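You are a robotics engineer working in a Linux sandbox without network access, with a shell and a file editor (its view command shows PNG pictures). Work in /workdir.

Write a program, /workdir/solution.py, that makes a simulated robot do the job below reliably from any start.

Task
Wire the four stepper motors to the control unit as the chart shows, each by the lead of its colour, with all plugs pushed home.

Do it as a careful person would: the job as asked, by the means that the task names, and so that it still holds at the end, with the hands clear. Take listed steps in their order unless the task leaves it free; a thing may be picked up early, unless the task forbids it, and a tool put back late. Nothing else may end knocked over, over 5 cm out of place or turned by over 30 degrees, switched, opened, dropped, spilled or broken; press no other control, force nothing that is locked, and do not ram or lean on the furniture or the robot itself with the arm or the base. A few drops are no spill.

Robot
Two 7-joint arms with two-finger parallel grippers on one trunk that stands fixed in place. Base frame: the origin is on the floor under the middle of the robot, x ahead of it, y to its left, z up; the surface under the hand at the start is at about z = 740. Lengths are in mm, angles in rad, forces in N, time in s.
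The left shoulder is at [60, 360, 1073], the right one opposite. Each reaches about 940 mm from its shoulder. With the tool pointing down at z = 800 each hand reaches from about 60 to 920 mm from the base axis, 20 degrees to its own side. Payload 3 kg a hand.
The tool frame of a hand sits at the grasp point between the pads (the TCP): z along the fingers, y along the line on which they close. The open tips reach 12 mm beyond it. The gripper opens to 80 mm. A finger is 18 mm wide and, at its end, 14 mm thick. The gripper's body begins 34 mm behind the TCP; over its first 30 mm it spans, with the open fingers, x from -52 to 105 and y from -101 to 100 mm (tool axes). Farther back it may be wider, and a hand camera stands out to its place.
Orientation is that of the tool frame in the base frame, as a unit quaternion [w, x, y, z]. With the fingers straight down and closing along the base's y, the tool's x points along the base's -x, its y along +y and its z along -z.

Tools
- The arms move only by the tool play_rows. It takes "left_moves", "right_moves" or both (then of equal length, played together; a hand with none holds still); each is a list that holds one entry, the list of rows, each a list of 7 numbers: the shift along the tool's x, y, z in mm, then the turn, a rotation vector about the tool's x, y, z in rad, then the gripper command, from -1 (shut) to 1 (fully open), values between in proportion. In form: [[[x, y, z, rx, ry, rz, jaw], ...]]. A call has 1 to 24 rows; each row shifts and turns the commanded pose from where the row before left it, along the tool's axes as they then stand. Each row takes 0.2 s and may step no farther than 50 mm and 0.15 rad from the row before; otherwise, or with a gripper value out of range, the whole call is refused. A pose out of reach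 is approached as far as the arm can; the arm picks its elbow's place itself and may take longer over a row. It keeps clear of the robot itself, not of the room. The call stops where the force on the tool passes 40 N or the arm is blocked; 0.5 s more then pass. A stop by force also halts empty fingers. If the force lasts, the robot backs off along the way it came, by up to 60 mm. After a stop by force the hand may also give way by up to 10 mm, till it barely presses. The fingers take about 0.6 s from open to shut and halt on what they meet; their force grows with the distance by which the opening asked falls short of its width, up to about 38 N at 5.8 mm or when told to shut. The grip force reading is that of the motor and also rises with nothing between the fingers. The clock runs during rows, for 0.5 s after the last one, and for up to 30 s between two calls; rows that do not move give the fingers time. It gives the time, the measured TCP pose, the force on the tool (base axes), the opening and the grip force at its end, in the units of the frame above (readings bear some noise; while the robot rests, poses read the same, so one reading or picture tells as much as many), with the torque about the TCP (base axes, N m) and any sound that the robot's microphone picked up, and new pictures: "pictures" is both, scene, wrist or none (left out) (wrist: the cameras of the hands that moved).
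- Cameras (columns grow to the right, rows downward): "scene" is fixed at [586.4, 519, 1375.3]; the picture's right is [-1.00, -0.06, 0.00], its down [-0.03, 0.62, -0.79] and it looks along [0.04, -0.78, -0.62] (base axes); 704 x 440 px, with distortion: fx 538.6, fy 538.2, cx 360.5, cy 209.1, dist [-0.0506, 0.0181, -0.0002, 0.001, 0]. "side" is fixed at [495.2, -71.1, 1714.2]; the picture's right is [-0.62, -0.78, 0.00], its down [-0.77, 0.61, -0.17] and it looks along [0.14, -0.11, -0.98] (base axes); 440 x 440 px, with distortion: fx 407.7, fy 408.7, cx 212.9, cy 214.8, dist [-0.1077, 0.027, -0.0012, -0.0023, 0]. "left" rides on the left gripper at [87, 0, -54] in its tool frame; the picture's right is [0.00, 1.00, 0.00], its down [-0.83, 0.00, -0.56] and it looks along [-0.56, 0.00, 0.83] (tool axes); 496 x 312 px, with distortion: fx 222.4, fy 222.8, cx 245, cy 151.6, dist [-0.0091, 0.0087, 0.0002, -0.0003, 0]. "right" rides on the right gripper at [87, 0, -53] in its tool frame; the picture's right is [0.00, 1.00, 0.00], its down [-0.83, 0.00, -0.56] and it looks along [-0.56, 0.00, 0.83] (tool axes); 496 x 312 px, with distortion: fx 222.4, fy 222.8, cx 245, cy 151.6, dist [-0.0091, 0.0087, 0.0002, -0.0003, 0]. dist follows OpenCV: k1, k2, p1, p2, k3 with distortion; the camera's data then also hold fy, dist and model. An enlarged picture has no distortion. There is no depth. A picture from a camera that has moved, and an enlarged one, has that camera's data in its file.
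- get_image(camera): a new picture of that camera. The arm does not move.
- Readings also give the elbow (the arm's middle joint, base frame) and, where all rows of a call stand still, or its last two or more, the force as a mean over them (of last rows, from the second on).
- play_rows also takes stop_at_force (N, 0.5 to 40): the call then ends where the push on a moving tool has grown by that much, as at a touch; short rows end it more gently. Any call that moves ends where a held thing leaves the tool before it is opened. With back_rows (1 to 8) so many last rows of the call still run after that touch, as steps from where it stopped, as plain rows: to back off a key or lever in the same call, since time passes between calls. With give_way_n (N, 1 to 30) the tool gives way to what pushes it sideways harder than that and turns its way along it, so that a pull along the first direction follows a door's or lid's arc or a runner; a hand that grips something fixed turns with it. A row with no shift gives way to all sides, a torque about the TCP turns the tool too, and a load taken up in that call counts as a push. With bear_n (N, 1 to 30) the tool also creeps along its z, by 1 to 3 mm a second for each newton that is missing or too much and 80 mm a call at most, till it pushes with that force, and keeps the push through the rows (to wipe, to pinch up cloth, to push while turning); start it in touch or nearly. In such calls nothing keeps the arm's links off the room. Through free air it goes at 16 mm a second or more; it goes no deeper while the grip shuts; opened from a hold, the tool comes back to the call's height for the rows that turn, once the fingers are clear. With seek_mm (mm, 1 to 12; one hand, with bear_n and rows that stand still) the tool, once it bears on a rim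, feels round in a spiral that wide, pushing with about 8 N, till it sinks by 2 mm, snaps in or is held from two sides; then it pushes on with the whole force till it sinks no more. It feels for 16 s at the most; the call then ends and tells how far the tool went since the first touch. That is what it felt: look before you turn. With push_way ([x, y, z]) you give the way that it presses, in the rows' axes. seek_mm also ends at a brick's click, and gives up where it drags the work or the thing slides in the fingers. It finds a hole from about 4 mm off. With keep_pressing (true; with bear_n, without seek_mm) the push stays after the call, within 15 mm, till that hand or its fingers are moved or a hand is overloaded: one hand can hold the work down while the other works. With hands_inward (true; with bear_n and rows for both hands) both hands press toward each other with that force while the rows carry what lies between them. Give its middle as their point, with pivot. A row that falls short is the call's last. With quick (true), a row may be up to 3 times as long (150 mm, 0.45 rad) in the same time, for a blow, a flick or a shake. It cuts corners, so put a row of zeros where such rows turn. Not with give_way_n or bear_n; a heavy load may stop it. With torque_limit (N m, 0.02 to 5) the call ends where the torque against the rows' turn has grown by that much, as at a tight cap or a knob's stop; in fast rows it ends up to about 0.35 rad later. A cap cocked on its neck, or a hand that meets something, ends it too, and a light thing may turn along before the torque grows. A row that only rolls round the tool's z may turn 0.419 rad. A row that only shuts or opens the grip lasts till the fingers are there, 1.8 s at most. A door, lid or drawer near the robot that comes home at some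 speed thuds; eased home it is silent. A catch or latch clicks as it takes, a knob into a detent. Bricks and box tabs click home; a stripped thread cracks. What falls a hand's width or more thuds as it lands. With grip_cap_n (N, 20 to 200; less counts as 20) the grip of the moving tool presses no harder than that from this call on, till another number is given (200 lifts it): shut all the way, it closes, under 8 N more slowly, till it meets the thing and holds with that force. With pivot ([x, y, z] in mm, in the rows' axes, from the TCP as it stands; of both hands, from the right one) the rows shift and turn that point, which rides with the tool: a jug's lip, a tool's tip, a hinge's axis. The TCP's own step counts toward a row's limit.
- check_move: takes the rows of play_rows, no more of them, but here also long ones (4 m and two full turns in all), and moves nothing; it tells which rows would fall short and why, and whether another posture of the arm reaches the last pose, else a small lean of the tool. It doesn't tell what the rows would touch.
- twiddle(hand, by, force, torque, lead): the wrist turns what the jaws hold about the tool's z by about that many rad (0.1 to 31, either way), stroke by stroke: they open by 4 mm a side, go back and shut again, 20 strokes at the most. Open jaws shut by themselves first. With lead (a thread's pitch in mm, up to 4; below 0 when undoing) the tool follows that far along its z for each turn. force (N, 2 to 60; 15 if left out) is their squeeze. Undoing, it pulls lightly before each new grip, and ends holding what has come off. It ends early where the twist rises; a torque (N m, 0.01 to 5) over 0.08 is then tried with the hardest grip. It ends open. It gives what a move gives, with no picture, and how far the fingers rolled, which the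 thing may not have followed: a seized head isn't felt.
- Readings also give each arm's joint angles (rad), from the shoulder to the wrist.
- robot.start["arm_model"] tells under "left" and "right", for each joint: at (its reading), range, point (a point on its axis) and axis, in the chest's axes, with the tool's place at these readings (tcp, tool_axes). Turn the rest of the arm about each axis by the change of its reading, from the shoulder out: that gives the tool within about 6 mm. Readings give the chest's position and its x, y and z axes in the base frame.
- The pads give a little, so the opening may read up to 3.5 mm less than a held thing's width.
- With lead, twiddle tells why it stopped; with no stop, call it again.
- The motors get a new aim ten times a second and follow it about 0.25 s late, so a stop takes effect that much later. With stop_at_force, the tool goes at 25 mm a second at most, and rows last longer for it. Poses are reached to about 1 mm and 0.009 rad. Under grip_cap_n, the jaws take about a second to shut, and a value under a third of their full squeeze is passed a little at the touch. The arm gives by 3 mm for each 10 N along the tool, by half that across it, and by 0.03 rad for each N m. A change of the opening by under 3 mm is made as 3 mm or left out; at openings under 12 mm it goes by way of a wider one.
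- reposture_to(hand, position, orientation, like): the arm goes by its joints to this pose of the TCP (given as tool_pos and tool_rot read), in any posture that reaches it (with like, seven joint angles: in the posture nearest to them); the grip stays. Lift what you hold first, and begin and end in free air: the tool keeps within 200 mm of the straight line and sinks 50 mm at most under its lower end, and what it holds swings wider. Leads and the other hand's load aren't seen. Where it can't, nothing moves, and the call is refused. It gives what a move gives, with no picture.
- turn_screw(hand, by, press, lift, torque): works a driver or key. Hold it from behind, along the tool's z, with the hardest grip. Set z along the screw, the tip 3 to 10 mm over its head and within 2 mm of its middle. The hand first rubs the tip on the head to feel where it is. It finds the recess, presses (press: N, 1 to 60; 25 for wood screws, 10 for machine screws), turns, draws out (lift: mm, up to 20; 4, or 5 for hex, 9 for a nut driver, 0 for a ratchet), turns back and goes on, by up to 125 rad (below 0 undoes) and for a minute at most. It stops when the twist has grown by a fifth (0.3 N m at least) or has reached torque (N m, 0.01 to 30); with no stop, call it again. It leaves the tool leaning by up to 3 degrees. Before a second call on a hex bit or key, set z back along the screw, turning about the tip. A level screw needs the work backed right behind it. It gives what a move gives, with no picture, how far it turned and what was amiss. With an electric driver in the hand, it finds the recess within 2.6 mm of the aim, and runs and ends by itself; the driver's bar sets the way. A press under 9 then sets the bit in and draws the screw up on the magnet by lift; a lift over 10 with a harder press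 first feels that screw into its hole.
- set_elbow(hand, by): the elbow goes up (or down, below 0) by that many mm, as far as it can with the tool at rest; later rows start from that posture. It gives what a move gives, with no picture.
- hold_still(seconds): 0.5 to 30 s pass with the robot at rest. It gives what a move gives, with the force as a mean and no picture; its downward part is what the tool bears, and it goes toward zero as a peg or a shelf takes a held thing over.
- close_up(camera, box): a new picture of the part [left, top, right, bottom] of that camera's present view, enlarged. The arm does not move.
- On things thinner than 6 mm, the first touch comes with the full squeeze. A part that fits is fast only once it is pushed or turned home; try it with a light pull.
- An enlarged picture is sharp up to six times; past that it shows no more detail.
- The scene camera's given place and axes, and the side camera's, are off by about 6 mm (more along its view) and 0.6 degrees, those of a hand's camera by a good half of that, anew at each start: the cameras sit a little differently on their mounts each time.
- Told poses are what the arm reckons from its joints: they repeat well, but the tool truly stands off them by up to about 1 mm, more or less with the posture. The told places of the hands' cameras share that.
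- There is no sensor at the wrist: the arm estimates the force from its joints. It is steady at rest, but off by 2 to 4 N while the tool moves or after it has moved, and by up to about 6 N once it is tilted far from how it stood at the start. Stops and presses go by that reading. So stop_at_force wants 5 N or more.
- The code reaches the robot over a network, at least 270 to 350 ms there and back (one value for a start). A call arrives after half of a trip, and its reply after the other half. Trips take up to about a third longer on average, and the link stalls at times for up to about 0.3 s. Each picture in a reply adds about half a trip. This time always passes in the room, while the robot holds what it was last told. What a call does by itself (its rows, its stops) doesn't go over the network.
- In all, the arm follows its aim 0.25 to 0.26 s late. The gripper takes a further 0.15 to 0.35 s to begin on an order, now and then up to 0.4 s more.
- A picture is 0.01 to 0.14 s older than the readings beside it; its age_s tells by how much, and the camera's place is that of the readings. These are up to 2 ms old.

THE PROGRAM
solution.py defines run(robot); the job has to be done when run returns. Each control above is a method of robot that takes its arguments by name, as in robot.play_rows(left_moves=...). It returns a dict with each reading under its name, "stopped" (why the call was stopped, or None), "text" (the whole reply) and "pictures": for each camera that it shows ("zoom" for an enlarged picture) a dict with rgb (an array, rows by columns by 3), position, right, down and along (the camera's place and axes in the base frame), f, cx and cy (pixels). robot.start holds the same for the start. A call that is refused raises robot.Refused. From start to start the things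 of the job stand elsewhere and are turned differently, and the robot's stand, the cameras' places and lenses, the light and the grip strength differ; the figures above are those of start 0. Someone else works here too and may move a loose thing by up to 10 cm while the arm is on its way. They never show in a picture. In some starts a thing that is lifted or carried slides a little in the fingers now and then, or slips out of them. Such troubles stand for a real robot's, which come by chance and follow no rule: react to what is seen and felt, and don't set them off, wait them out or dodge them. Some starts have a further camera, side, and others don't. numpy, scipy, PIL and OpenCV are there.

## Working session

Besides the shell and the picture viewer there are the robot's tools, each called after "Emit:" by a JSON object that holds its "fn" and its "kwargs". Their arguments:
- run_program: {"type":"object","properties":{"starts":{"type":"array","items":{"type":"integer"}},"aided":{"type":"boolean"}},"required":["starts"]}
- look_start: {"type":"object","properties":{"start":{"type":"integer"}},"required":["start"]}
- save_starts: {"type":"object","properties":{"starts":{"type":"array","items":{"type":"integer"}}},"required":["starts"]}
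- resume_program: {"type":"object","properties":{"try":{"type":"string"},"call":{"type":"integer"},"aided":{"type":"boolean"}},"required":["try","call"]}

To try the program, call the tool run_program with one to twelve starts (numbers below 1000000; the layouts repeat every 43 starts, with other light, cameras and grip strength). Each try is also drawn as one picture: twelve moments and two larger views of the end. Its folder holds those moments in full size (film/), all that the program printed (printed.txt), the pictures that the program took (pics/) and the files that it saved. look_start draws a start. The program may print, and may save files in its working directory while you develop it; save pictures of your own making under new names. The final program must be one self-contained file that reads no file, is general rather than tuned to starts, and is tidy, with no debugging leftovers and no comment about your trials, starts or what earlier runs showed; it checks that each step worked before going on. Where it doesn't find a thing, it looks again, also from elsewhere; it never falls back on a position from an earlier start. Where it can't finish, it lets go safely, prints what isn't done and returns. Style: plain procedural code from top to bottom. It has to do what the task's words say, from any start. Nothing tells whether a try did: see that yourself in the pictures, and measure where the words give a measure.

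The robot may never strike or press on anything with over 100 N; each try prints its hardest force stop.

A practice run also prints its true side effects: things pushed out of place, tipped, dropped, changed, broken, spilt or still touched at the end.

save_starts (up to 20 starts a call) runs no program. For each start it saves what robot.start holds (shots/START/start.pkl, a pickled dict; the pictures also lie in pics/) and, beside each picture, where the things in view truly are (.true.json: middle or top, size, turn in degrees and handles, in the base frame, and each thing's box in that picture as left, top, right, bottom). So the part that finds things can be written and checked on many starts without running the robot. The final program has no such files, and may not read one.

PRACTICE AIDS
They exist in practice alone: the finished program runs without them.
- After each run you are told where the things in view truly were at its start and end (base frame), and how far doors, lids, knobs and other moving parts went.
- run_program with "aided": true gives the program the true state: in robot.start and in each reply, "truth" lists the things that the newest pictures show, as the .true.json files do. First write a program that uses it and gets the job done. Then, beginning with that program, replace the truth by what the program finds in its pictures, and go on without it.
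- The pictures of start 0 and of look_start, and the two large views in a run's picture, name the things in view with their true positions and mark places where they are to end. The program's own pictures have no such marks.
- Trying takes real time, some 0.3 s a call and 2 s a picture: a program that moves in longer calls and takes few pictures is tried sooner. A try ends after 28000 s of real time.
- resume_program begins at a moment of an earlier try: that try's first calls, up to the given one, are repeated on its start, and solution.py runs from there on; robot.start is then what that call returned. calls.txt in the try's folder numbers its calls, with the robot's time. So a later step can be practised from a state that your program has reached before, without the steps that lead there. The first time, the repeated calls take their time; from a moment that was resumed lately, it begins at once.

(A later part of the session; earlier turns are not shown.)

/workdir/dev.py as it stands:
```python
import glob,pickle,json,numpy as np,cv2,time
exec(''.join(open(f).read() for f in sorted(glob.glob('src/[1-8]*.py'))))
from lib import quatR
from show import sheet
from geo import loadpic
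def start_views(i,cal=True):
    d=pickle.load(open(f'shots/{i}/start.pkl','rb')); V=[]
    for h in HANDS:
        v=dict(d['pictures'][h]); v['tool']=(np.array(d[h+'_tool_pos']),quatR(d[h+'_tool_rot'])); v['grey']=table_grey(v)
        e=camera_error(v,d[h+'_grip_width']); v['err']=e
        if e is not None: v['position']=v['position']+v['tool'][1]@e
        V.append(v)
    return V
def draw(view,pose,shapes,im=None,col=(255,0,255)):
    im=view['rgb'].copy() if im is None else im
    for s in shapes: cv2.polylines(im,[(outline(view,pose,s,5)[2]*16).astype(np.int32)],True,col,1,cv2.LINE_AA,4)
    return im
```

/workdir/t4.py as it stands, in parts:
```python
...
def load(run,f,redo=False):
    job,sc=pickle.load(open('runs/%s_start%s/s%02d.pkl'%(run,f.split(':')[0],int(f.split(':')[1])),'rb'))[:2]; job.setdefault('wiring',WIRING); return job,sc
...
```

```bash
cd /workdir && cat src/6a_grasp.py src/6b_drag.py src/6c_plan.py src/8_log.py
```

```text
# ---------------------------------------------------------------- choosing a grasp

HAND_BODY = np.vstack([lattice((-19, 0, 19), np.linspace(-97, 97, 21), (-35,)), lattice((-21, 21), (-101, 101), (-44,)),
                       lattice((-30, 30), np.linspace(-95, 95, 11), (-90,)),
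                       lattice((-52, -40, -29), (-17, 0, 17), (-46,)),
                       lattice((96,), (-13, 13), (-50,)), lattice((77, 109), (-13, 13), (-64,))])
PLUG_POINTS = np.vstack([lattice(np.linspace(-26, 0, 5), (-8, 0, 8), (6.5,)), lattice((9,), (-5, 5), (4,)), [[-33, 0, 3]]])
FINGER_POINTS = np.vstack([lattice((-8.5, 8.5), (0, 14), (12,)), lattice((-9.5, 9.5), (0, 14.5), (10, -6)),
                           lattice((-10.5, 10.5), (26,), (-25,))])


def finger_points(width):
    half = FINGER_POINTS + [0, width / 2, 0]
    return np.vstack([half, half * [1, -1, 1]])


def rig_boxes(job):
    """What the hand must stay clear of, as the lower and upper corners of boxes in rig axes."""
    boxes = [((-1, -250, -50), (70, 250, 11)), ((0, -97, -50), UNIT_BOX[1])]
    for y in MOTOR_Y:
        boxes += [((0, y - 13, -50), (16, y + 13, 53)), ((14, y - 22, -50), (58, y + 22, 68)),
                  ((26, y - 9, -50), (46, y + 9, 96))]
    for socket in job["plugged"]:
        boxes.append(((-34, job["socket_y"][socket] - 8, -50), (0, job["socket_y"][socket] + 8, SOCKET_Z + 6.5)))
    return np.array(boxes, float)


def rig_clearance(job, tool, width):
    points = to_local(job["rig"], to_base(tool, np.vstack([HAND_BODY, finger_points(width)])))[:, None]
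    boxes = rig_boxes(job)
    return np.maximum(boxes[:, 0] - points, points - boxes[:, 1]).max(axis=2).min()


def reach_margin(hand, tool):
    """How far the arm is from being stretched out, in mm; below zero also where the wrist can't turn so far."""
    offset = wrist_offset(hand, tool)
    along = offset @ tool[1][:, 2]
    twist = wrap(SIDE[hand] * (heading(tool[1][:, 1]) - 90 - heading(offset)) + 45)
    return min(719 - np.hypot(np.sqrt(offset @ offset - along ** 2) - 88, along), 2 * (140 - abs(twist)))


def obstacles(scene, colour, piece, end):
    """Points along the cables and points on solid things, but for a piece of one cable and for one end's plug."""
    cables = [np.zeros((0, 3))]
    for other, cable in scene["cables"].items():
        points = resampled(cable, 2 * CABLE_STEPS)
        cables.append(points[(distances(points, cable) < 10) & ((distances(points, piece) > 7) | (other != colour))])
    solids = [to_base(other["plug"], PLUG_POINTS) for other in scene["ends"] if other is not end]
    solids += [thing + lattice((-7, 7), (-7, 7), (0,)) for thing in scene["things"]]
    return np.vstack(cables), np.vstack([np.zeros((0, 3)), *solids])


def finger_room(points, tool, width):
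    """How far points lie outside of the space that the open fingers sweep, or enclose, on their way down."""
    across = tool[1][:, 1] * [1, 1, 0] / np.linalg.norm(tool[1][:2, 1])
    ahead = np.array([across[1], -across[0], 0])
    x, y, z = ((points - to_base(tool, [0, 0, 12])) @ np.column_stack([ahead, across, UP])).T
    lean = np.maximum(z, 0) * np.tan(np.arcsin(ahead @ tool[1][:, 2]))
    outside = [abs(x + lean / 2) - 9.5 - abs(lean) / 2, abs(y) - width / 2 - 14.5 - np.clip(.6 * (z - 18), 0, 12), -z]
    return np.max(outside, axis=0).min(initial=50.)


def crowding(job, cables, solids, tool, width):
    """The cost of what lies in the way of a grasp, and of having tried it before."""
    clearance = rig_clearance(job, tool, width)
    if clearance < 2:
        return np.inf
    return (max(0., 5 - clearance) / 2 + 1.2 * max(0., 5 - finger_room(cables, tool, width))
            + 4 * max(0., 2 - finger_room(solids, tool, width)) + 8 * np.sum(distances(job["tried"], tool[0]) < 8))


def above_table(tool, width, gap):
    """The tool drawn back along its fingers till they are a gap over the table, and by how much it rose."""
    rise = max(0., TABLE_Z + gap - to_base(tool, finger_points(width))[:, 2].min())
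    return (tool[0] + rise * tool[1][:, 2] / tool[1][2, 2], tool[1]), rise


def held_pose(tool, plug):
    """Where a plug will be, in tool axes, once the pads have shut on it."""
    return to_local(tool, plug[0]) * [1, 0, 1], FINGERS_DOWN @ turn("y", np.degrees(np.arcsin(plug[1][:, 0] @ tool[1][:, 2])))


def tool_for(target, held, offset):
    """The tool's pose that puts the held plug at an offset from a target pose."""
    return compose((to_base(target, offset), target[1]), inverse(held))


def best_grip(job, scene, end, plug, socket, hands):
    """The cheapest grip on a plug's body, nose away from the camera, by a hand that reaches any socket given."""
    cables, solids = obstacles(scene, end["colour"], end["cable"][:6], end)
    yaw, pitch, lean = Rotation.from_matrix(plug[1]).as_euler("ZYX", degrees=True)
    best = {"cost": np.inf}
    for tilt, roll, skew in itertools.product((11, 5, 0, 17, 24), (0, -4, 4, -8, 8, -12, 12), (0, -12, 12, -22, 22)):
        cost = abs(tilt - 11) / 6 + abs(roll) / 6 + abs(skew) / 8 + abs(lean - roll) / 8
        if abs(lean - roll) > 24 or cost > best["cost"]:
            continue
        width = 22 + .42 * abs(skew) + .15 * abs(lean - roll)
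        rotation = hand_rotation(yaw + skew, tilt + np.clip(-pitch, -20, 6), roll)
        tool, rise = above_table((to_base(plug, [-13.8, 0, 0]) - 7.5 * rotation[:, 2], rotation), width, .6)
        if rise + abs(roll) / 7 > 7.3:
            continue
        cost += rise / 2 + crowding(job, cables, solids, tool, width)
        seated = tool_for(socket_pose(job, socket), held_pose(tool, plug), [0, 0, 0]) if socket else tool
        if cost >= best["cost"] or socket and rig_clearance(job, seated, 26) < 1.5:
            continue
        for hand in hands:
            margin = min(reach_margin(hand, tool), reach_margin(hand, seated))
            total = cost + max(0., 40 - margin) / 15
            if margin > 4 and total < best["cost"]:
                best = {"cost": total, "hand": hand, "tool": tool, "width": width}
    return best


# ---------------------------------------------------------------- foreseeing how a lead moves

LINKS = 27
PLUG_FRICTION, CABLE_FRICTION = 1.1e-3, 8e-5
MOMENTS = np.linspace(0, 1, 11)[1:]
DRAG_LIFT, LOOP_LIFT = 10., 35.


def flat(job, points):
    """Points seen from above, as complex numbers in rig axes."""
    return to_local(job["rig"], points) @ [1, 1j, 0]


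def lifted(job, places, heights):
    return to_base(job["rig"], np.stack(np.broadcast_arrays(places.real, places.imag, heights), -1))


def lying_plug(job, front, back):
    """The pose of a plug that lies on the table with the two ends of its body at these places."""
    return lifted(job, front, 6.5), job["rig"][1] @ turn("z", np.angle(front - back, deg=True))


def chain_of(end):
    """The joints of a chain that stands for a lead, from this end on. Its first and last link are the plugs."""
    line = np.vstack([to_base(end["plug"], [-26, 0, 0]), end["cable"], to_base(end["other"], [-26, 0, 0])])
    return np.vstack([end["plug"][0], resampled(line, LINKS - 1), end["other"][0]])


def slide(job, end, link, middles, directions, caught):
    """How a lead slides over the table while one link is led along several tracks, and after it is let go.

    The chain is springy, rubs on the table and stops at the rig. It rests in the shape of a U, or as it
    lies if it is caught on something. The link's middles and directions come by moment and track; the
    joints are returned by moment and track as well.
    """
    chain = chain_of(end)
    joints = np.tile(flat(job, chain), (middles.shape[1], 1))
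    lengths, angles = abs(np.diff(joints[0])), np.unwrap(np.angle(np.diff(joints[0])))
    state = np.tile(np.r_[joints[0, 0].real, joints[0, 0].imag, angles], (len(joints), 1))
    bending = np.column_stack([np.zeros((LINKS - 1, 2)), np.diff(np.eye(LINKS), axis=0)])
    rest = np.exp(-((np.arange(LINKS - 1) - (LINKS - 2) / 2) / 2.9) ** 4)
    rest *= np.pi / rest.sum() * np.sign(angles[LINKS // 2 + 3] - angles[LINKS // 2 - 3])
    rest = np.diff(angles) if caught else rest
    stiffness = bending.T @ bending + np.diag([0, 0] + [.05] * LINKS)
    low, behind = chain[:, 2] < TABLE_Z + 12, np.tri(LINKS + 1, LINKS, -1)
    friction = CABLE_FRICTION * low
    friction[[0, 1, -2, -1]] = PLUG_FRICTION
    if len(free_sockets(job, end["colour"])) == 1:
        friction[-2:] = 1.
    course, moved = [joints], .3
    for moment in range(len(middles) + 4):
        led = (abs(np.arange(LINKS + 1) - link - .5) < 1) & (moment < len(middles))
        rubbing = friction * ((abs(np.arange(LINKS + 1) - link - .5) > 5) | ~led.any()) + 1e-7
        goals = joints.copy()
        if led.any():
            goals[:, led] = middles[moment, :, None] + np.outer(directions[moment], [-.5, .5]) * lengths[link]
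        for _ in range(6):
            weights = np.where(led, .05, rubbing / (moved + .01)) * np.ones(joints.shape)
            wall = .01 * ((joints.real > -2) & (abs(joints.imag) < 250) & low)
            pull = weights * (goals - joints) - wall * (joints.real + 2)
            turning = behind * (1j * lengths * np.exp(1j * state[:, 2:]))[:, None]
            motion = np.concatenate([np.broadcast_to([1, 1j], (*joints.shape, 2)), turning], axis=2)
            motion = np.concatenate([motion.real, motion.imag], axis=1)
            forces = np.hstack([pull.real, pull.imag])[:, None] @ motion - ((state @ bending.T - rest) @ bending)[:, None]
            resistance = (motion.transpose(0, 2, 1) * np.hstack([weights + wall, weights])[:, None]) @ motion
            state = state + np.linalg.solve(resistance + stiffness, forces.transpose(0, 2, 1))[..., 0]
            joints = state[:, :2] @ [[1], [1j]] + (lengths * np.exp(1j * state[:, 2:])) @ behind.T
            moved = abs(joints - course[-1])
        course.append(joints)
    return np.array(course)


def is_caught(job, end):
    """Whether something holds a lead as it lies, since left to itself it would spring elsewhere."""
    course = slide(job, end, 0, np.zeros((0, 1)), np.zeros((0, 1)), False)
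    return abs(course[-1] - course[0]).max() > 30


def cable_pinches(job, scene, colour, piece):
    """Ways to pinch a piece of a lead's cable, each with its cost, hand, tool pose and opening."""
    place, way, pinches = piece.mean(axis=0), piece[-1] - piece[0], []
    cables, solids = obstacles(scene, colour, piece, None)
    for about in (0, 180):
        best = {"cost": 18.}
        for tilt, skew in itertools.product((0, 11), (0, -15, 15, -30, 30, -45, 45)):
            rotation, width = hand_rotation(heading(way) + about + skew, tilt), 16 + (skew / 12) ** 2
            tool, _ = above_table((place - 6 * rotation[:, 2], rotation), width, 0.)
            hand = max(HANDS, key=lambda hand: reach_margin(hand, tool))
            cost = (tilt / 11 + abs(skew) / 10 + max(0., 60 - reach_margin(hand, tool)) / 10
                    + max(0., place[2] - TABLE_Z - 12) / 5 + crowding(job, cables, solids, tool, width))
            if cost < best["cost"] and reach_margin(hand, tool) > 10:
                best = {"cost": cost, "hand": hand, "tool": tool, "width": width, "piece": piece,
                        "direction": heading(way) + skew}
        pinches += [best] if "tool" in best else []
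    return pinches


def holds_on(job, scene, end):
    """Ways to take hold of a lead by one of its links, the cheapest first."""
    chain = chain_of(end)
    grip = best_grip(job, scene, end, end["plug"], None, HANDS) if end["seen"] else {}
    holds = [dict(grip, link=0, direction=heading(grip["tool"][1][:, 1]) + 90)] if "tool" in grip else []
    for link in range(2, LINKS - 7):
        piece = resampled(chain[link - 1:link + 3], 13)[2:-2]
        if flat(job, piece[4]).real > job["table_edge"] + 5 and nearest(piece[4], end["cable"]) < 5:
            holds += [dict(pinch, link=link, cost=pinch["cost"] + link / 5)
                      for pinch in cable_pinches(job, scene, end["colour"], piece)]
    return sorted(holds, key=lambda hold: hold["cost"])


def lying_cost(job, others, plug, socket):
    """How awkward a plug would be to take to its socket from this pose, with a margin for a poor forecast."""
    x, y, _ = to_local(job["rig"], body_middle(plug))
    yaw = heading(plug[1][:, 0])
    tool = np.append(body_middle(plug)[:2], TABLE_Z + 13), hand_rotation(yaw, 11)
    seated = tool_for(socket_pose(job, socket), (np.array([-14., 0., 12.]), FINGERS_DOWN @ turn("y", 24)), [0, 0, 0])
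    margin = max(min(reach_margin(hand, tool), reach_margin(hand, seated) + 20) for hand in HANDS)
    return (max(0., x + 55 + min(60., abs(yaw - heading(job["rig"][1][:, 0])))) / 3
            + max(0., job["table_edge"] + 50 - x) + max(0., abs(y) - 250) + max(0., 25 - margin)
            + max(0., 14 - finger_room(others, tool, 22)) / 1.5 + abs(y - job["socket_y"][socket]) / 60)


def brushing(course, places, reach):
    """For each track, how much closer than a reach, and than before, the lead comes to these places."""
    gaps = np.minimum(abs(course[..., None] - places).min(axis=2), reach)
    return (gaps[0] - gaps.min(axis=0)).max(axis=1, initial=0.)


def rings(lines, places):
    """For each line, whether it lies around any of these places."""
    return np.any(abs(np.diff(np.unwrap(np.angle(lines[:, None] - places[:, None]))).sum(axis=2)) > 4, axis=1)


def rings_a_thing(job, scene, colour):
    return rings(flat(job, scene["cables"][colour])[None], flat(job, np.reshape(scene["things"], (-1, 3))))[0]


def side_effects(job, scene, end, course, aloft):
    """For each track, the cost of what the lead sweeps along or ends around, and of how far it leaves the table."""
    things = flat(job, np.reshape(scene["things"], (-1, 3)))
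    plugs = flat(job, np.reshape([body_middle(other["plug"]) for other in scene["ends"] if other["colour"] != end["colour"]], (-1, 3)))
    beyond = np.maximum(job["table_edge"] + np.r_[40, 40, np.full(LINKS - 3, 8), 40, 40] - course.real, 0).max(axis=2)
    landing = np.maximum(26 - abs(course[-1][:, aloft, None] - things), 0).max(axis=(1, 2), initial=0.)
    return (2.5 * (brushing(course[..., ~aloft], things, 22) + landing) + 70 * rings(course[-1], things)
            + .4 * brushing(course, plugs, 16) + .8 * (beyond.max(axis=0) - beyond[0]))


def passable(job, hold, path):
    return all(reach_margin(hold["hand"], pose) > 10 and rig_clearance(job, pose, hold["width"]) > 2 for pose in path)


def best_drag(job, scene, end, socket, limit):
    """The cheapest way, under a limit, to draw a plug to where it is easy to grip, and its lead off any thing."""
    joints = flat(job, chain_of(end))
    anchored = len(free_sockets(job, end["colour"])) == 1
    lift = LOOP_LIFT if rings_a_thing(job, scene, end["colour"]) else DRAG_LIFT
    others = np.vstack(obstacles(dict(scene, ends=[other for other in scene["ends"] if other["colour"] != end["colour"]]),
                                 end["colour"], end["cable"], None))
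    ways, lengths, swings = lattice(np.radians(np.arange(0, 360, 30)), (25, 50, 85, 130), np.radians([-35, 0, 35])).T
    best, links, caught = {"cost": limit}, [], is_caught(job, end)
    for hold in holds_on(job, scene, end):
        link, tool = hold["link"], hold["tool"]
        if hold["cost"] > best["cost"] or len(links) == 8 or link in links or (
                lift == LOOP_LIFT and nearest(tool[0], scene["things"]) > 45):
            continue
        links.append(link)
        shifts, start = lengths * np.exp(1j * ways), joints[link:link + 2].mean()
        slack = max(.8 * abs(np.diff(joints[link:-1])).sum(), abs(start - joints[-2])) if anchored else np.inf
        possible = np.flatnonzero((abs(start + shifts - joints[-2]) < slack) & ((start + shifts).real < -20))
        direction = np.radians(hold["direction"] - heading(job["rig"][1][:, 0]))
        course = slide(job, end, link, start + np.outer(MOMENTS, shifts[possible]),
                       np.exp(1j * (direction + np.outer(MOMENTS, swings[possible]))), caught)
        aloft = (abs(np.arange(LINKS + 1) - link - .5) < 7) & (lift == LOOP_LIFT)
        costs = hold["cost"] + lengths[possible] / 25 + 2 * abs(swings[possible]) + side_effects(job, scene, end, course, aloft)
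        for cost, shape, k in zip(costs, course[-1], possible):
            if cost < best["cost"]:
                own = np.vstack([lifted(job, shape[5:], 10.), lifted(job, (shape[5:] + shape[4:-1]) / 2, 10.)])
                cost += lying_cost(job, np.vstack([others, own]), lying_plug(job, *shape[:2]), socket)
            if cost < best["cost"]:
                path = [(tool[0] + share * (lifted(job, shifts[k], 0.) - job["rig"][0]) + lift * UP,
                         turn("z", share * np.degrees(swings[k])) @ tool[1]) for share in np.linspace(0, 1, 6)]
                path.append((path[-1][0] + (3 - lift) * UP, path[-1][1]))
                hits = [finger_room(others, pose, 4 if link else 16) < 0 for pose in path[1:]]
                cost += (1 - np.argmax(hits) / len(hits)) * lengths[k] / 5 * any(hits)
                if cost < best["cost"] and passable(job, hold, path):
                    best = dict(hold, cost=cost, path=path, log=(link, int(np.degrees(ways[k])), int(lengths[k]), int(np.degrees(swings[k])), lift, show(job, lying_plug(job, *shape[:2]))), shape=shape)
    return best


def best_haul(job, scene, colour):
    """A way to haul in a lead that hangs over the table's edge: up towards the rig, then down to one side."""
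    piece = scene["overhangs"][colour]
    y = next((job["socket_y"][socket] for socket in job["wiring"][colour] if socket in job["plugged"]), flat(job, piece[0]).imag)
    outward = np.sign(sum(job["socket_y"][socket] for socket in job["wiring"][colour]))
    for pinch in sorted(cable_pinches(job, scene, colour, piece), key=lambda pinch: pinch["cost"]):
        for side, hand in itertools.product((outward, -outward), HANDS):
            arc = to_base(job["rig"], [[-10, y + 20 * side, 170], [-25, y + 120 * side, 125], [-50, y + 160 * side, 55]])
            path = [(place, pinch["tool"][1]) for place in (pinch["tool"][0] + LOOP_LIFT * UP, *arc)]
            if abs(y + 160 * side) < 320 and passable(job, dict(pinch, hand=hand), [pinch["tool"], *path]):
                return dict(pinch, hand=hand, path=path, colour=colour)
    return None


# ---------------------------------------------------------------- choosing the next step

def in_mouth(job, plug, socket):
    return np.all(abs(to_local(socket_pose(job, socket), plug[0]) + [5, 0, 0]) < [9, 7, 11])


def is_long(job, colour):
    return np.ptp([job["socket_y"][socket] for socket in job["wiring"][colour]]) > 160


def socket_for(job, end):
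    """The socket that a loose end belongs in: the one that it sticks in, or else the one that leaves no loop."""
    sockets = sorted(free_sockets(job, end["colour"]), key=job["socket_y"].get)
    for socket in sockets:
        if in_mouth(job, end["plug"], socket):
            return socket
    left = (end["plug"][0] - end["other"][0]) @ np.cross(UP, end["plug"][1][:, 0] + end["other"][1][:, 0]) > 0
    return sockets[-1] if left else sockets[0]


def delay_for(job, scene, end, socket):
    """How much sooner other steps should come.

    A long lead spans the table once it is in, and a short one roofs over what lies between its sockets. So
    the short leads go into their motors first, then the long leads are wired, and then the short ones. A
    lead that lies under another one waits for that.
    """
    colour = end["colour"]
    if in_mouth(job, end["plug"], socket):
        return -20.
    if len(free_sockets(job, colour)) == 1:
        return 0. if is_long(job, colour) else 90.
    if is_long(job, colour):
        return (16. if socket in PORT_Y else 12.) + 18 * (colour in scene["covered"])
    return (35. if socket in PORT_Y else 10.) + 18 * (colour in scene["covered"])


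def hindrance(job, scene, end, socket):
    """The cost of the plugs that should go first and that this lead will roof over once the end is in."""
    colour = end["colour"]
    places = flat(job, np.reshape([body_middle(other["plug"]) for other in scene["ends"] if other["colour"] != colour and (
        is_long(job, other["colour"]) or len(free_sockets(job, other["colour"])) == 2)], (-1, 3)))
    if len(free_sockets(job, colour)) == 2:
        return 12. * np.any((places.real > -130) & (abs(places.imag - job["socket_y"][socket]) < 26))
    ys = [job["socket_y"][name] for name in job["wiring"][colour]]
    inside = places.real > -190 + 120 * ((places.imag - np.mean(ys)) / (np.ptp(ys) / 2 + 25)) ** 2
    return 18. * np.sum(inside & (abs(places.imag - np.mean(ys)) < np.ptp(ys) / 2 + 25))


def choose_step(job, scene):
    """The best next step: to plug an end in, or to drag or haul a lead first. None if there is no way on."""
    for colour in scene["overhangs"]:
        haul = best_haul(job, scene, colour)
        if haul:
            return haul
    best = {"cost": np.inf}
    for end in sorted(scene["ends"], key=lambda end: delay_for(job, scene, end, socket_for(job, end))):
        socket = socket_for(job, end)
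        delay = delay_for(job, scene, end, socket)
        if delay >= best["cost"]:
            break
        step = best_grip(job, scene, end, end["plug"], socket, HANDS) if end["seen"] else {"cost": np.inf}
        effort = step["cost"] + max(0., step["cost"] - 12) + 70 * rings_a_thing(job, scene, end["colour"])
        cost = delay + effort + hindrance(job, scene, end, socket)
        log('   grip',end['colour'],socket,show(job,end['plug']),delay,round(step['cost'],1),round(cost,1))
        anchored = len(free_sockets(job, end["colour"])) == 1
        delay += 0 if anchored else 10
        if effort > 9 and delay < best["cost"] and not in_mouth(job, end["plug"], socket):
            drag = best_drag(job, scene, end, socket, min(effort - 5, 150.))
            log('   drag',end['colour'],socket,round(drag['cost'],1),drag.get('log'))
            if "path" in drag:
                step, cost = drag, min(cost, delay + drag["cost"] / (4 if anchored else 2))
        if cost < best["cost"]:
            best = dict(step, cost=cost, end=end, colour=end["colour"], socket=socket)
    return best if "end" in best else None


import pickle,os
def log(*a):
    if os.path.exists('src'): print(*a)
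    else: print(*a,file=open('log.txt','a'))
def show(job,pose):
    p=compose(inverse(job['rig']),pose); return '(%.0f %.0f %.0f|%.0f %.0f %.0f)'%(*p[0],*Rotation.from_matrix(p[1]).as_euler('ZYX',degrees=True))
def dump(job,name,sc): pickle.dump(({k:v for k,v in job.items() if k not in('robot','readings')},dict(sc,views=[{k:v for k,v in w.items() if k!='layers'} for w in sc['views']])),open(name+'.pkl','wb'))
```

```bash
cd /workdir && python3 lg.py 019 22:8-14 -v | cut -c1-400
```

```text
#### 22
8 
     grip blue M3 (-195 52 7|-160 -0 1) 0.0 0.2 0.2
   plug blue M3 right 0.2 | grasp 0.6 (-179 58 13|-160 -11 0) seated -0.4
9 
     grip red M1 (-198 113 9|-95 -11 -7) 90.0 0.9 90.9
     grip yellow M4 (-143 -49 5|71 0 0) 90.0 16.0 110.1
     drag yellow M4 5.6 (5, 119, 85, 0, 10.0, '(-168 18 6|72 0 0)')
   plug red M1 left 90.9 | grasp 0.4 (-194 127 13|-96 -11 -0) | enter [-13.5 0.4 0.2] False -9.5 [-1.7 3.7 1.8] seek | push 4.0 True False [-2.1 -0.5 1.1] [-25.1 8.3 7.2] | push 7.0 True False [-1.6 -0.5 1. ] [-34.4 10.4 9.6] | STOP 617.9 stopped in row 3 (left hand): the force on the tool passed its limit at 41 N (the readings are from after the stop); the commanded pose is now the measured one [
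10 
     grip red M1 (-1 66 51|3 -35 8) -20.0 inf inf
     grip yellow M4 (-143 -50 6|67 3 -0) 90.0 0.0 90.0
   plug yellow M4 right 90.0 | grasp 0.3 (-146 -64 13|73 -11 0) | down [0.6 0.5 2.9] seated 0.1
11 
     grip red M1 (-0 66 51|3 -36 3) 90.0 inf inf
     drag red M1 9.3 (10, 119, 85, 0, 10.0, '(-51 80 6|-19 0 0)')
   drag red M1 right 92.3 (10, 119, 85, 0, 10.0, '(-51 80 6|-19 0 0)') | dragged 2.0 [ 3.1 0.6 -0.9] stopped in row 4 (right hand): the force on the tool changed by as much as was asked; the commanded pose now lies on the row's line, as far along as the tool got
12 
     grip red M1 (1 66 50|1 -32 3) -20.0 inf inf | NO STEP
```

```bash
cd /workdir && awk '/^== 9 /,/^== 11 /' runs/019_start22/log.txt | cut -c1-600; ls runs/019_start22 runs/019_start22/film; ls runs/019_start22/pics | wc -l
```

```text
== 9 t 562.2 X E M2 Y Z M3
   grip red M1 (-198 113 9|-95 -11 -7) 90.0 0.9 90.9
   grip yellow M4 (-143 -49 5|71 0 0) 90.0 16.0 110.1
   drag yellow M4 5.6 (5, 119, 85, 0, 10.0, '(-168 18 6|72 0 0)')
DO plug red M1 left 90.9 
  see ['1.00 1.00', '0.58 0.10'] (-195 112 5|-96 -0 0)
  grasp 0.4 (-194 127 13|-96 -11 -0)
  down [ 0.5 -0.   0.3] [1.2 2.4 4.5] 
  shut 15.1 41.0
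  held [-12.5   0.1   9.7] [ 0.  11.3  0.2] 0.86 1.0
  socket [ 1.8 -0.8 -1.2] 1.0
  held [-12.5  -0.1   9.7] [ 0.  11.2 -0.5] 0.96 1.0
  enter [-13.5   0.4   0.2] False -9.5 [-1.7  3.7  1.8]
  seek [-5.1 -0.8  1. ] .1, 1073.0]
chest axes: [[1.0, 0.0, 0.0], [0.0, 1.0, 0.0], [0.0, 0.0, 1.0]]
stopped in row 2 (left hand): it sank and bears again, or is held from two sides; the commanded pose is now the measured one
  push 4.0 True False [-2.1 -0.5  1.1] [-25.1   8.3   7.2]
  push 7.0 True False [-1.6 -0.5  1. ] [-34.4  10.4   9.6]
  STOP 617.9 stopped in row 3 (left hand): the force on the tool passed its limit at 41 N (the readings are from after the stop); the commanded pose is now the measured one [('left', [0.555, 1.052, -0.166, 1.211, 0.098, 0.747, 0.436], [769.1, 34.4, 788.9])]
  push 10.0 False False [-1.7 -0.5  1.1] [-8.6  4.9  3.3]
  seated [-1.7  0.5  0.5] (1 66 39|-4 3 -0) 0.99
== 10 t 648.5 X E M2 Y Z M3
   grip red M1 (-1 66 51|3 -35 8) -20.0 inf inf
   grip yellow M4 (-143 -50 6|67 3 -0) 90.0 0.0 90.0
DO plug yellow M4 right 90.0 
  see ['1.00 0.74', '0.45 0.41'] (-142 -50 5|73 -0 0)
  grasp 0.3 (-146 -64 13|73 -11 0)
  down [0.6 0.5 2.9] [-1.4  0.4  1.3] stopped in row 5 (right hand): the force on the tool changed
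  shut 15.1 40.6
  held [-13.6   0.   13.2] [-0.2 11.4 -0.4] 0.84 1.0
  socket [ 0.1  0.3 -1.7] 1.0
  held [-14.    0.   13.5] [-0.3 11.1 -0. ] 0.86 1.0
  enter [-14.    0.3   0.6] True -8.7 [-2.9  0.7 -1.7]
  push 4.0 True True [ 0.5  0.3 -0.1] [-19.3  -2.6   3.9]
  seated [0.1 0.1 0.1] (1 -66 38|-0 1 -0) 1.0
== 11 t 715.2 X E M2 Y Z M3 M4
runs/019_start22:
calls.txt
film
film.png
log.txt
pics
printed.txt
s00.pkl
s01.pkl
s02.pkl
s03.pkl
s04.pkl
s05.pkl
s06.pkl
s07.pkl
s08.pkl
s09.pkl
s10.pkl
s11.pkl
s12.pkl
s13.pkl
solution.py

runs/019_start22/film:
00_0s.png
01_33s.png
02_71s.png
03_105s.png
04_134s.png
05_179s.png
06_254s.png
07_320s.png
08_399s.png
09_510s.png
10_709s.png
11_801s.png
300
```

```bash
cd /workdir && cat t4.py; python3 - <<'E'
import pickle, numpy as np
for n in (9,10,11):
    job,sc=pickle.load(open('runs/019_start22/s%02d.pkl'%n,'rb'))
    print(n,[ (v['tool'][0].round(), ) for v in sc['views']])
    print(job['rig'][0].round(1))
E
grep -n "" runs/019_start22/calls.txt | awk -F: '$1>0' | grep -n -E " (59[0-9]|6[0-5][0-9])\.[0-9]" | cut -c1-200 | head -70
```

```text
from dev import *
import sys,warnings; warnings.simplefilter('ignore')
WIRING={'red':('X','M1'),'green':('Y','M2'),'blue':('Z','M3'),'yellow':('E','M4')}
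def ortho(job,views,z=3):
    g=to_base(job['rig'],lattice(np.arange(20,-270,-1.),np.arange(380,-400,-1.),(z,))).reshape(290,780,3)
    S=[]
    for v in views:
        p=project(v,g); im=cv2.remap(balanced(v),np.float32(p[...,0]),np.float32(p[...,1]),cv2.INTER_LINEAR); im[~visible(v,p)]=np.nan; S.append(im)
    return np.uint8(np.clip(np.nan_to_num(np.nanmedian(S,axis=0))*75,0,255))
COL=dict(red=(255,120,120),green=(120,255,120),blue=(140,170,255),yellow=(255,255,120))
def top(job,sc):
    im=ortho(job,sc['views']); px=lambda P:np.int32(np.stack([380-to_local(job['rig'],P)[...,1],20-to_local(job['rig'],P)[...,0]],-1))
    for c in sc['cables']:
        if len(sc['cables'][c]): cv2.polylines(im,[px(sc['cables'][c])],False,COL[c],1)
    for e in sc['ends']:
        cv2.polylines(im,[px(to_base(e['plug'],[[10,0,0],[0,8,0],[-26,8,0],[-26,-8,0],[0,-8,0]]))],True,(255,255,255) if e['seen'] else (255,0,255),1)
    for t in sc['things']: cv2.circle(im,px(t).tolist(),4,(255,0,255),1)
    for s in job['plugged']: cv2.circle(im,px(socket_pose(job,s)[0]).tolist(),6,(255,255,255),-1)
    return im
def load(run,f,redo=False):
    job,sc=pickle.load(open('runs/%s_start%s/s%02d.pkl'%(run,f.split(':')[0],int(f.split(':')[1])),'rb'))[:2]; job.setdefault('wiring',WIRING); return job,sc
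if __name__=='__main__':
  ims=[]; redo='-r' in sys.argv; A=[a for a in sys.argv[2:] if a[0]!='-']
  for f in A:
    job,sc=load(sys.argv[1],f); t=time.time()
    if redo: sc=read_scene(job,sc['views']); print(f,round(time.time()-t,1))
    ims.append(top(job,sc))
  sheet(ims,2 if len(A)<9 else 3,780 if len(A)<9 else 560,tags=A)
9 [(array([610., 225., 941.]),), (array([ 614., -106.,  941.]),), (array([611.,  44., 940.]),), (array([ 615., -286.,  941.]),), (array([706., 133., 916.]),), (array([ 708., -196.,  916.]),)]
[782.4 -30.1 741.3]
10 [(array([553.,   3., 891.]),), (array([ 555., -328.,  892.]),), (array([552., 134., 891.]),), (array([ 555., -197.,  891.]),), (array([551., 264., 891.]),), (array([553., -68., 891.]),)]
[782.4 -30.1 741.3]
11 [(array([553.,   2., 891.]),), (array([ 554., -327.,  890.]),), (array([551., 133., 891.]),), (array([ 555., -197.,  891.]),), (array([550., 263., 891.]),), (array([553., -68., 891.]),)]
[782.4 -30.1 741.3]
277:277:277 591.0 s play_rows
278:278:278 591.4 s close_up
279:279:279 595.5 s play_rows
280:280:280 597.2 s set_elbow
281:281:281 599.5 s play_rows
282:282:282 599.8 s close_up
283:283:283 602.2 s play_rows
284:284:284 604.0 s play_rows
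285:285:285 612.3 s play_rows
286:286:286 614.8 s play_rows
287:287:287 616.5 s play_rows
288:288:288 617.9 s play_rows
289:289:289 619.8 s play_rows
290:290:290 621.8 s play_rows
291:291:291 622.3 s close_up
292:292:292 624.0 s play_rows
293:293:293 627.9 s play_rows
294:294:294 628.3 s get_image
295:295:295 628.8 s get_image
296:296:296 631.8 s play_rows
297:297:297 632.2 s get_image
298:298:298 632.8 s get_image
299:299:299 635.6 s play_rows
300:300:300 636.0 s get_image
301:301:301 636.5 s get_image
302:302:302 642.1 s play_rows
303:303:303 642.5 s get_image
304:304:304 643.0 s get_image
305:305:305 645.3 s play_rows
306:306:306 645.7 s get_image
307:307:307 646.3 s get_image
308:308:308 648.5 s play_rows
309:309:309 648.9 s get_image
310:310:310 649.4 s get_image
311:311:311 655.5 s play_rows
312:312:312 658.8 s play_rows
```

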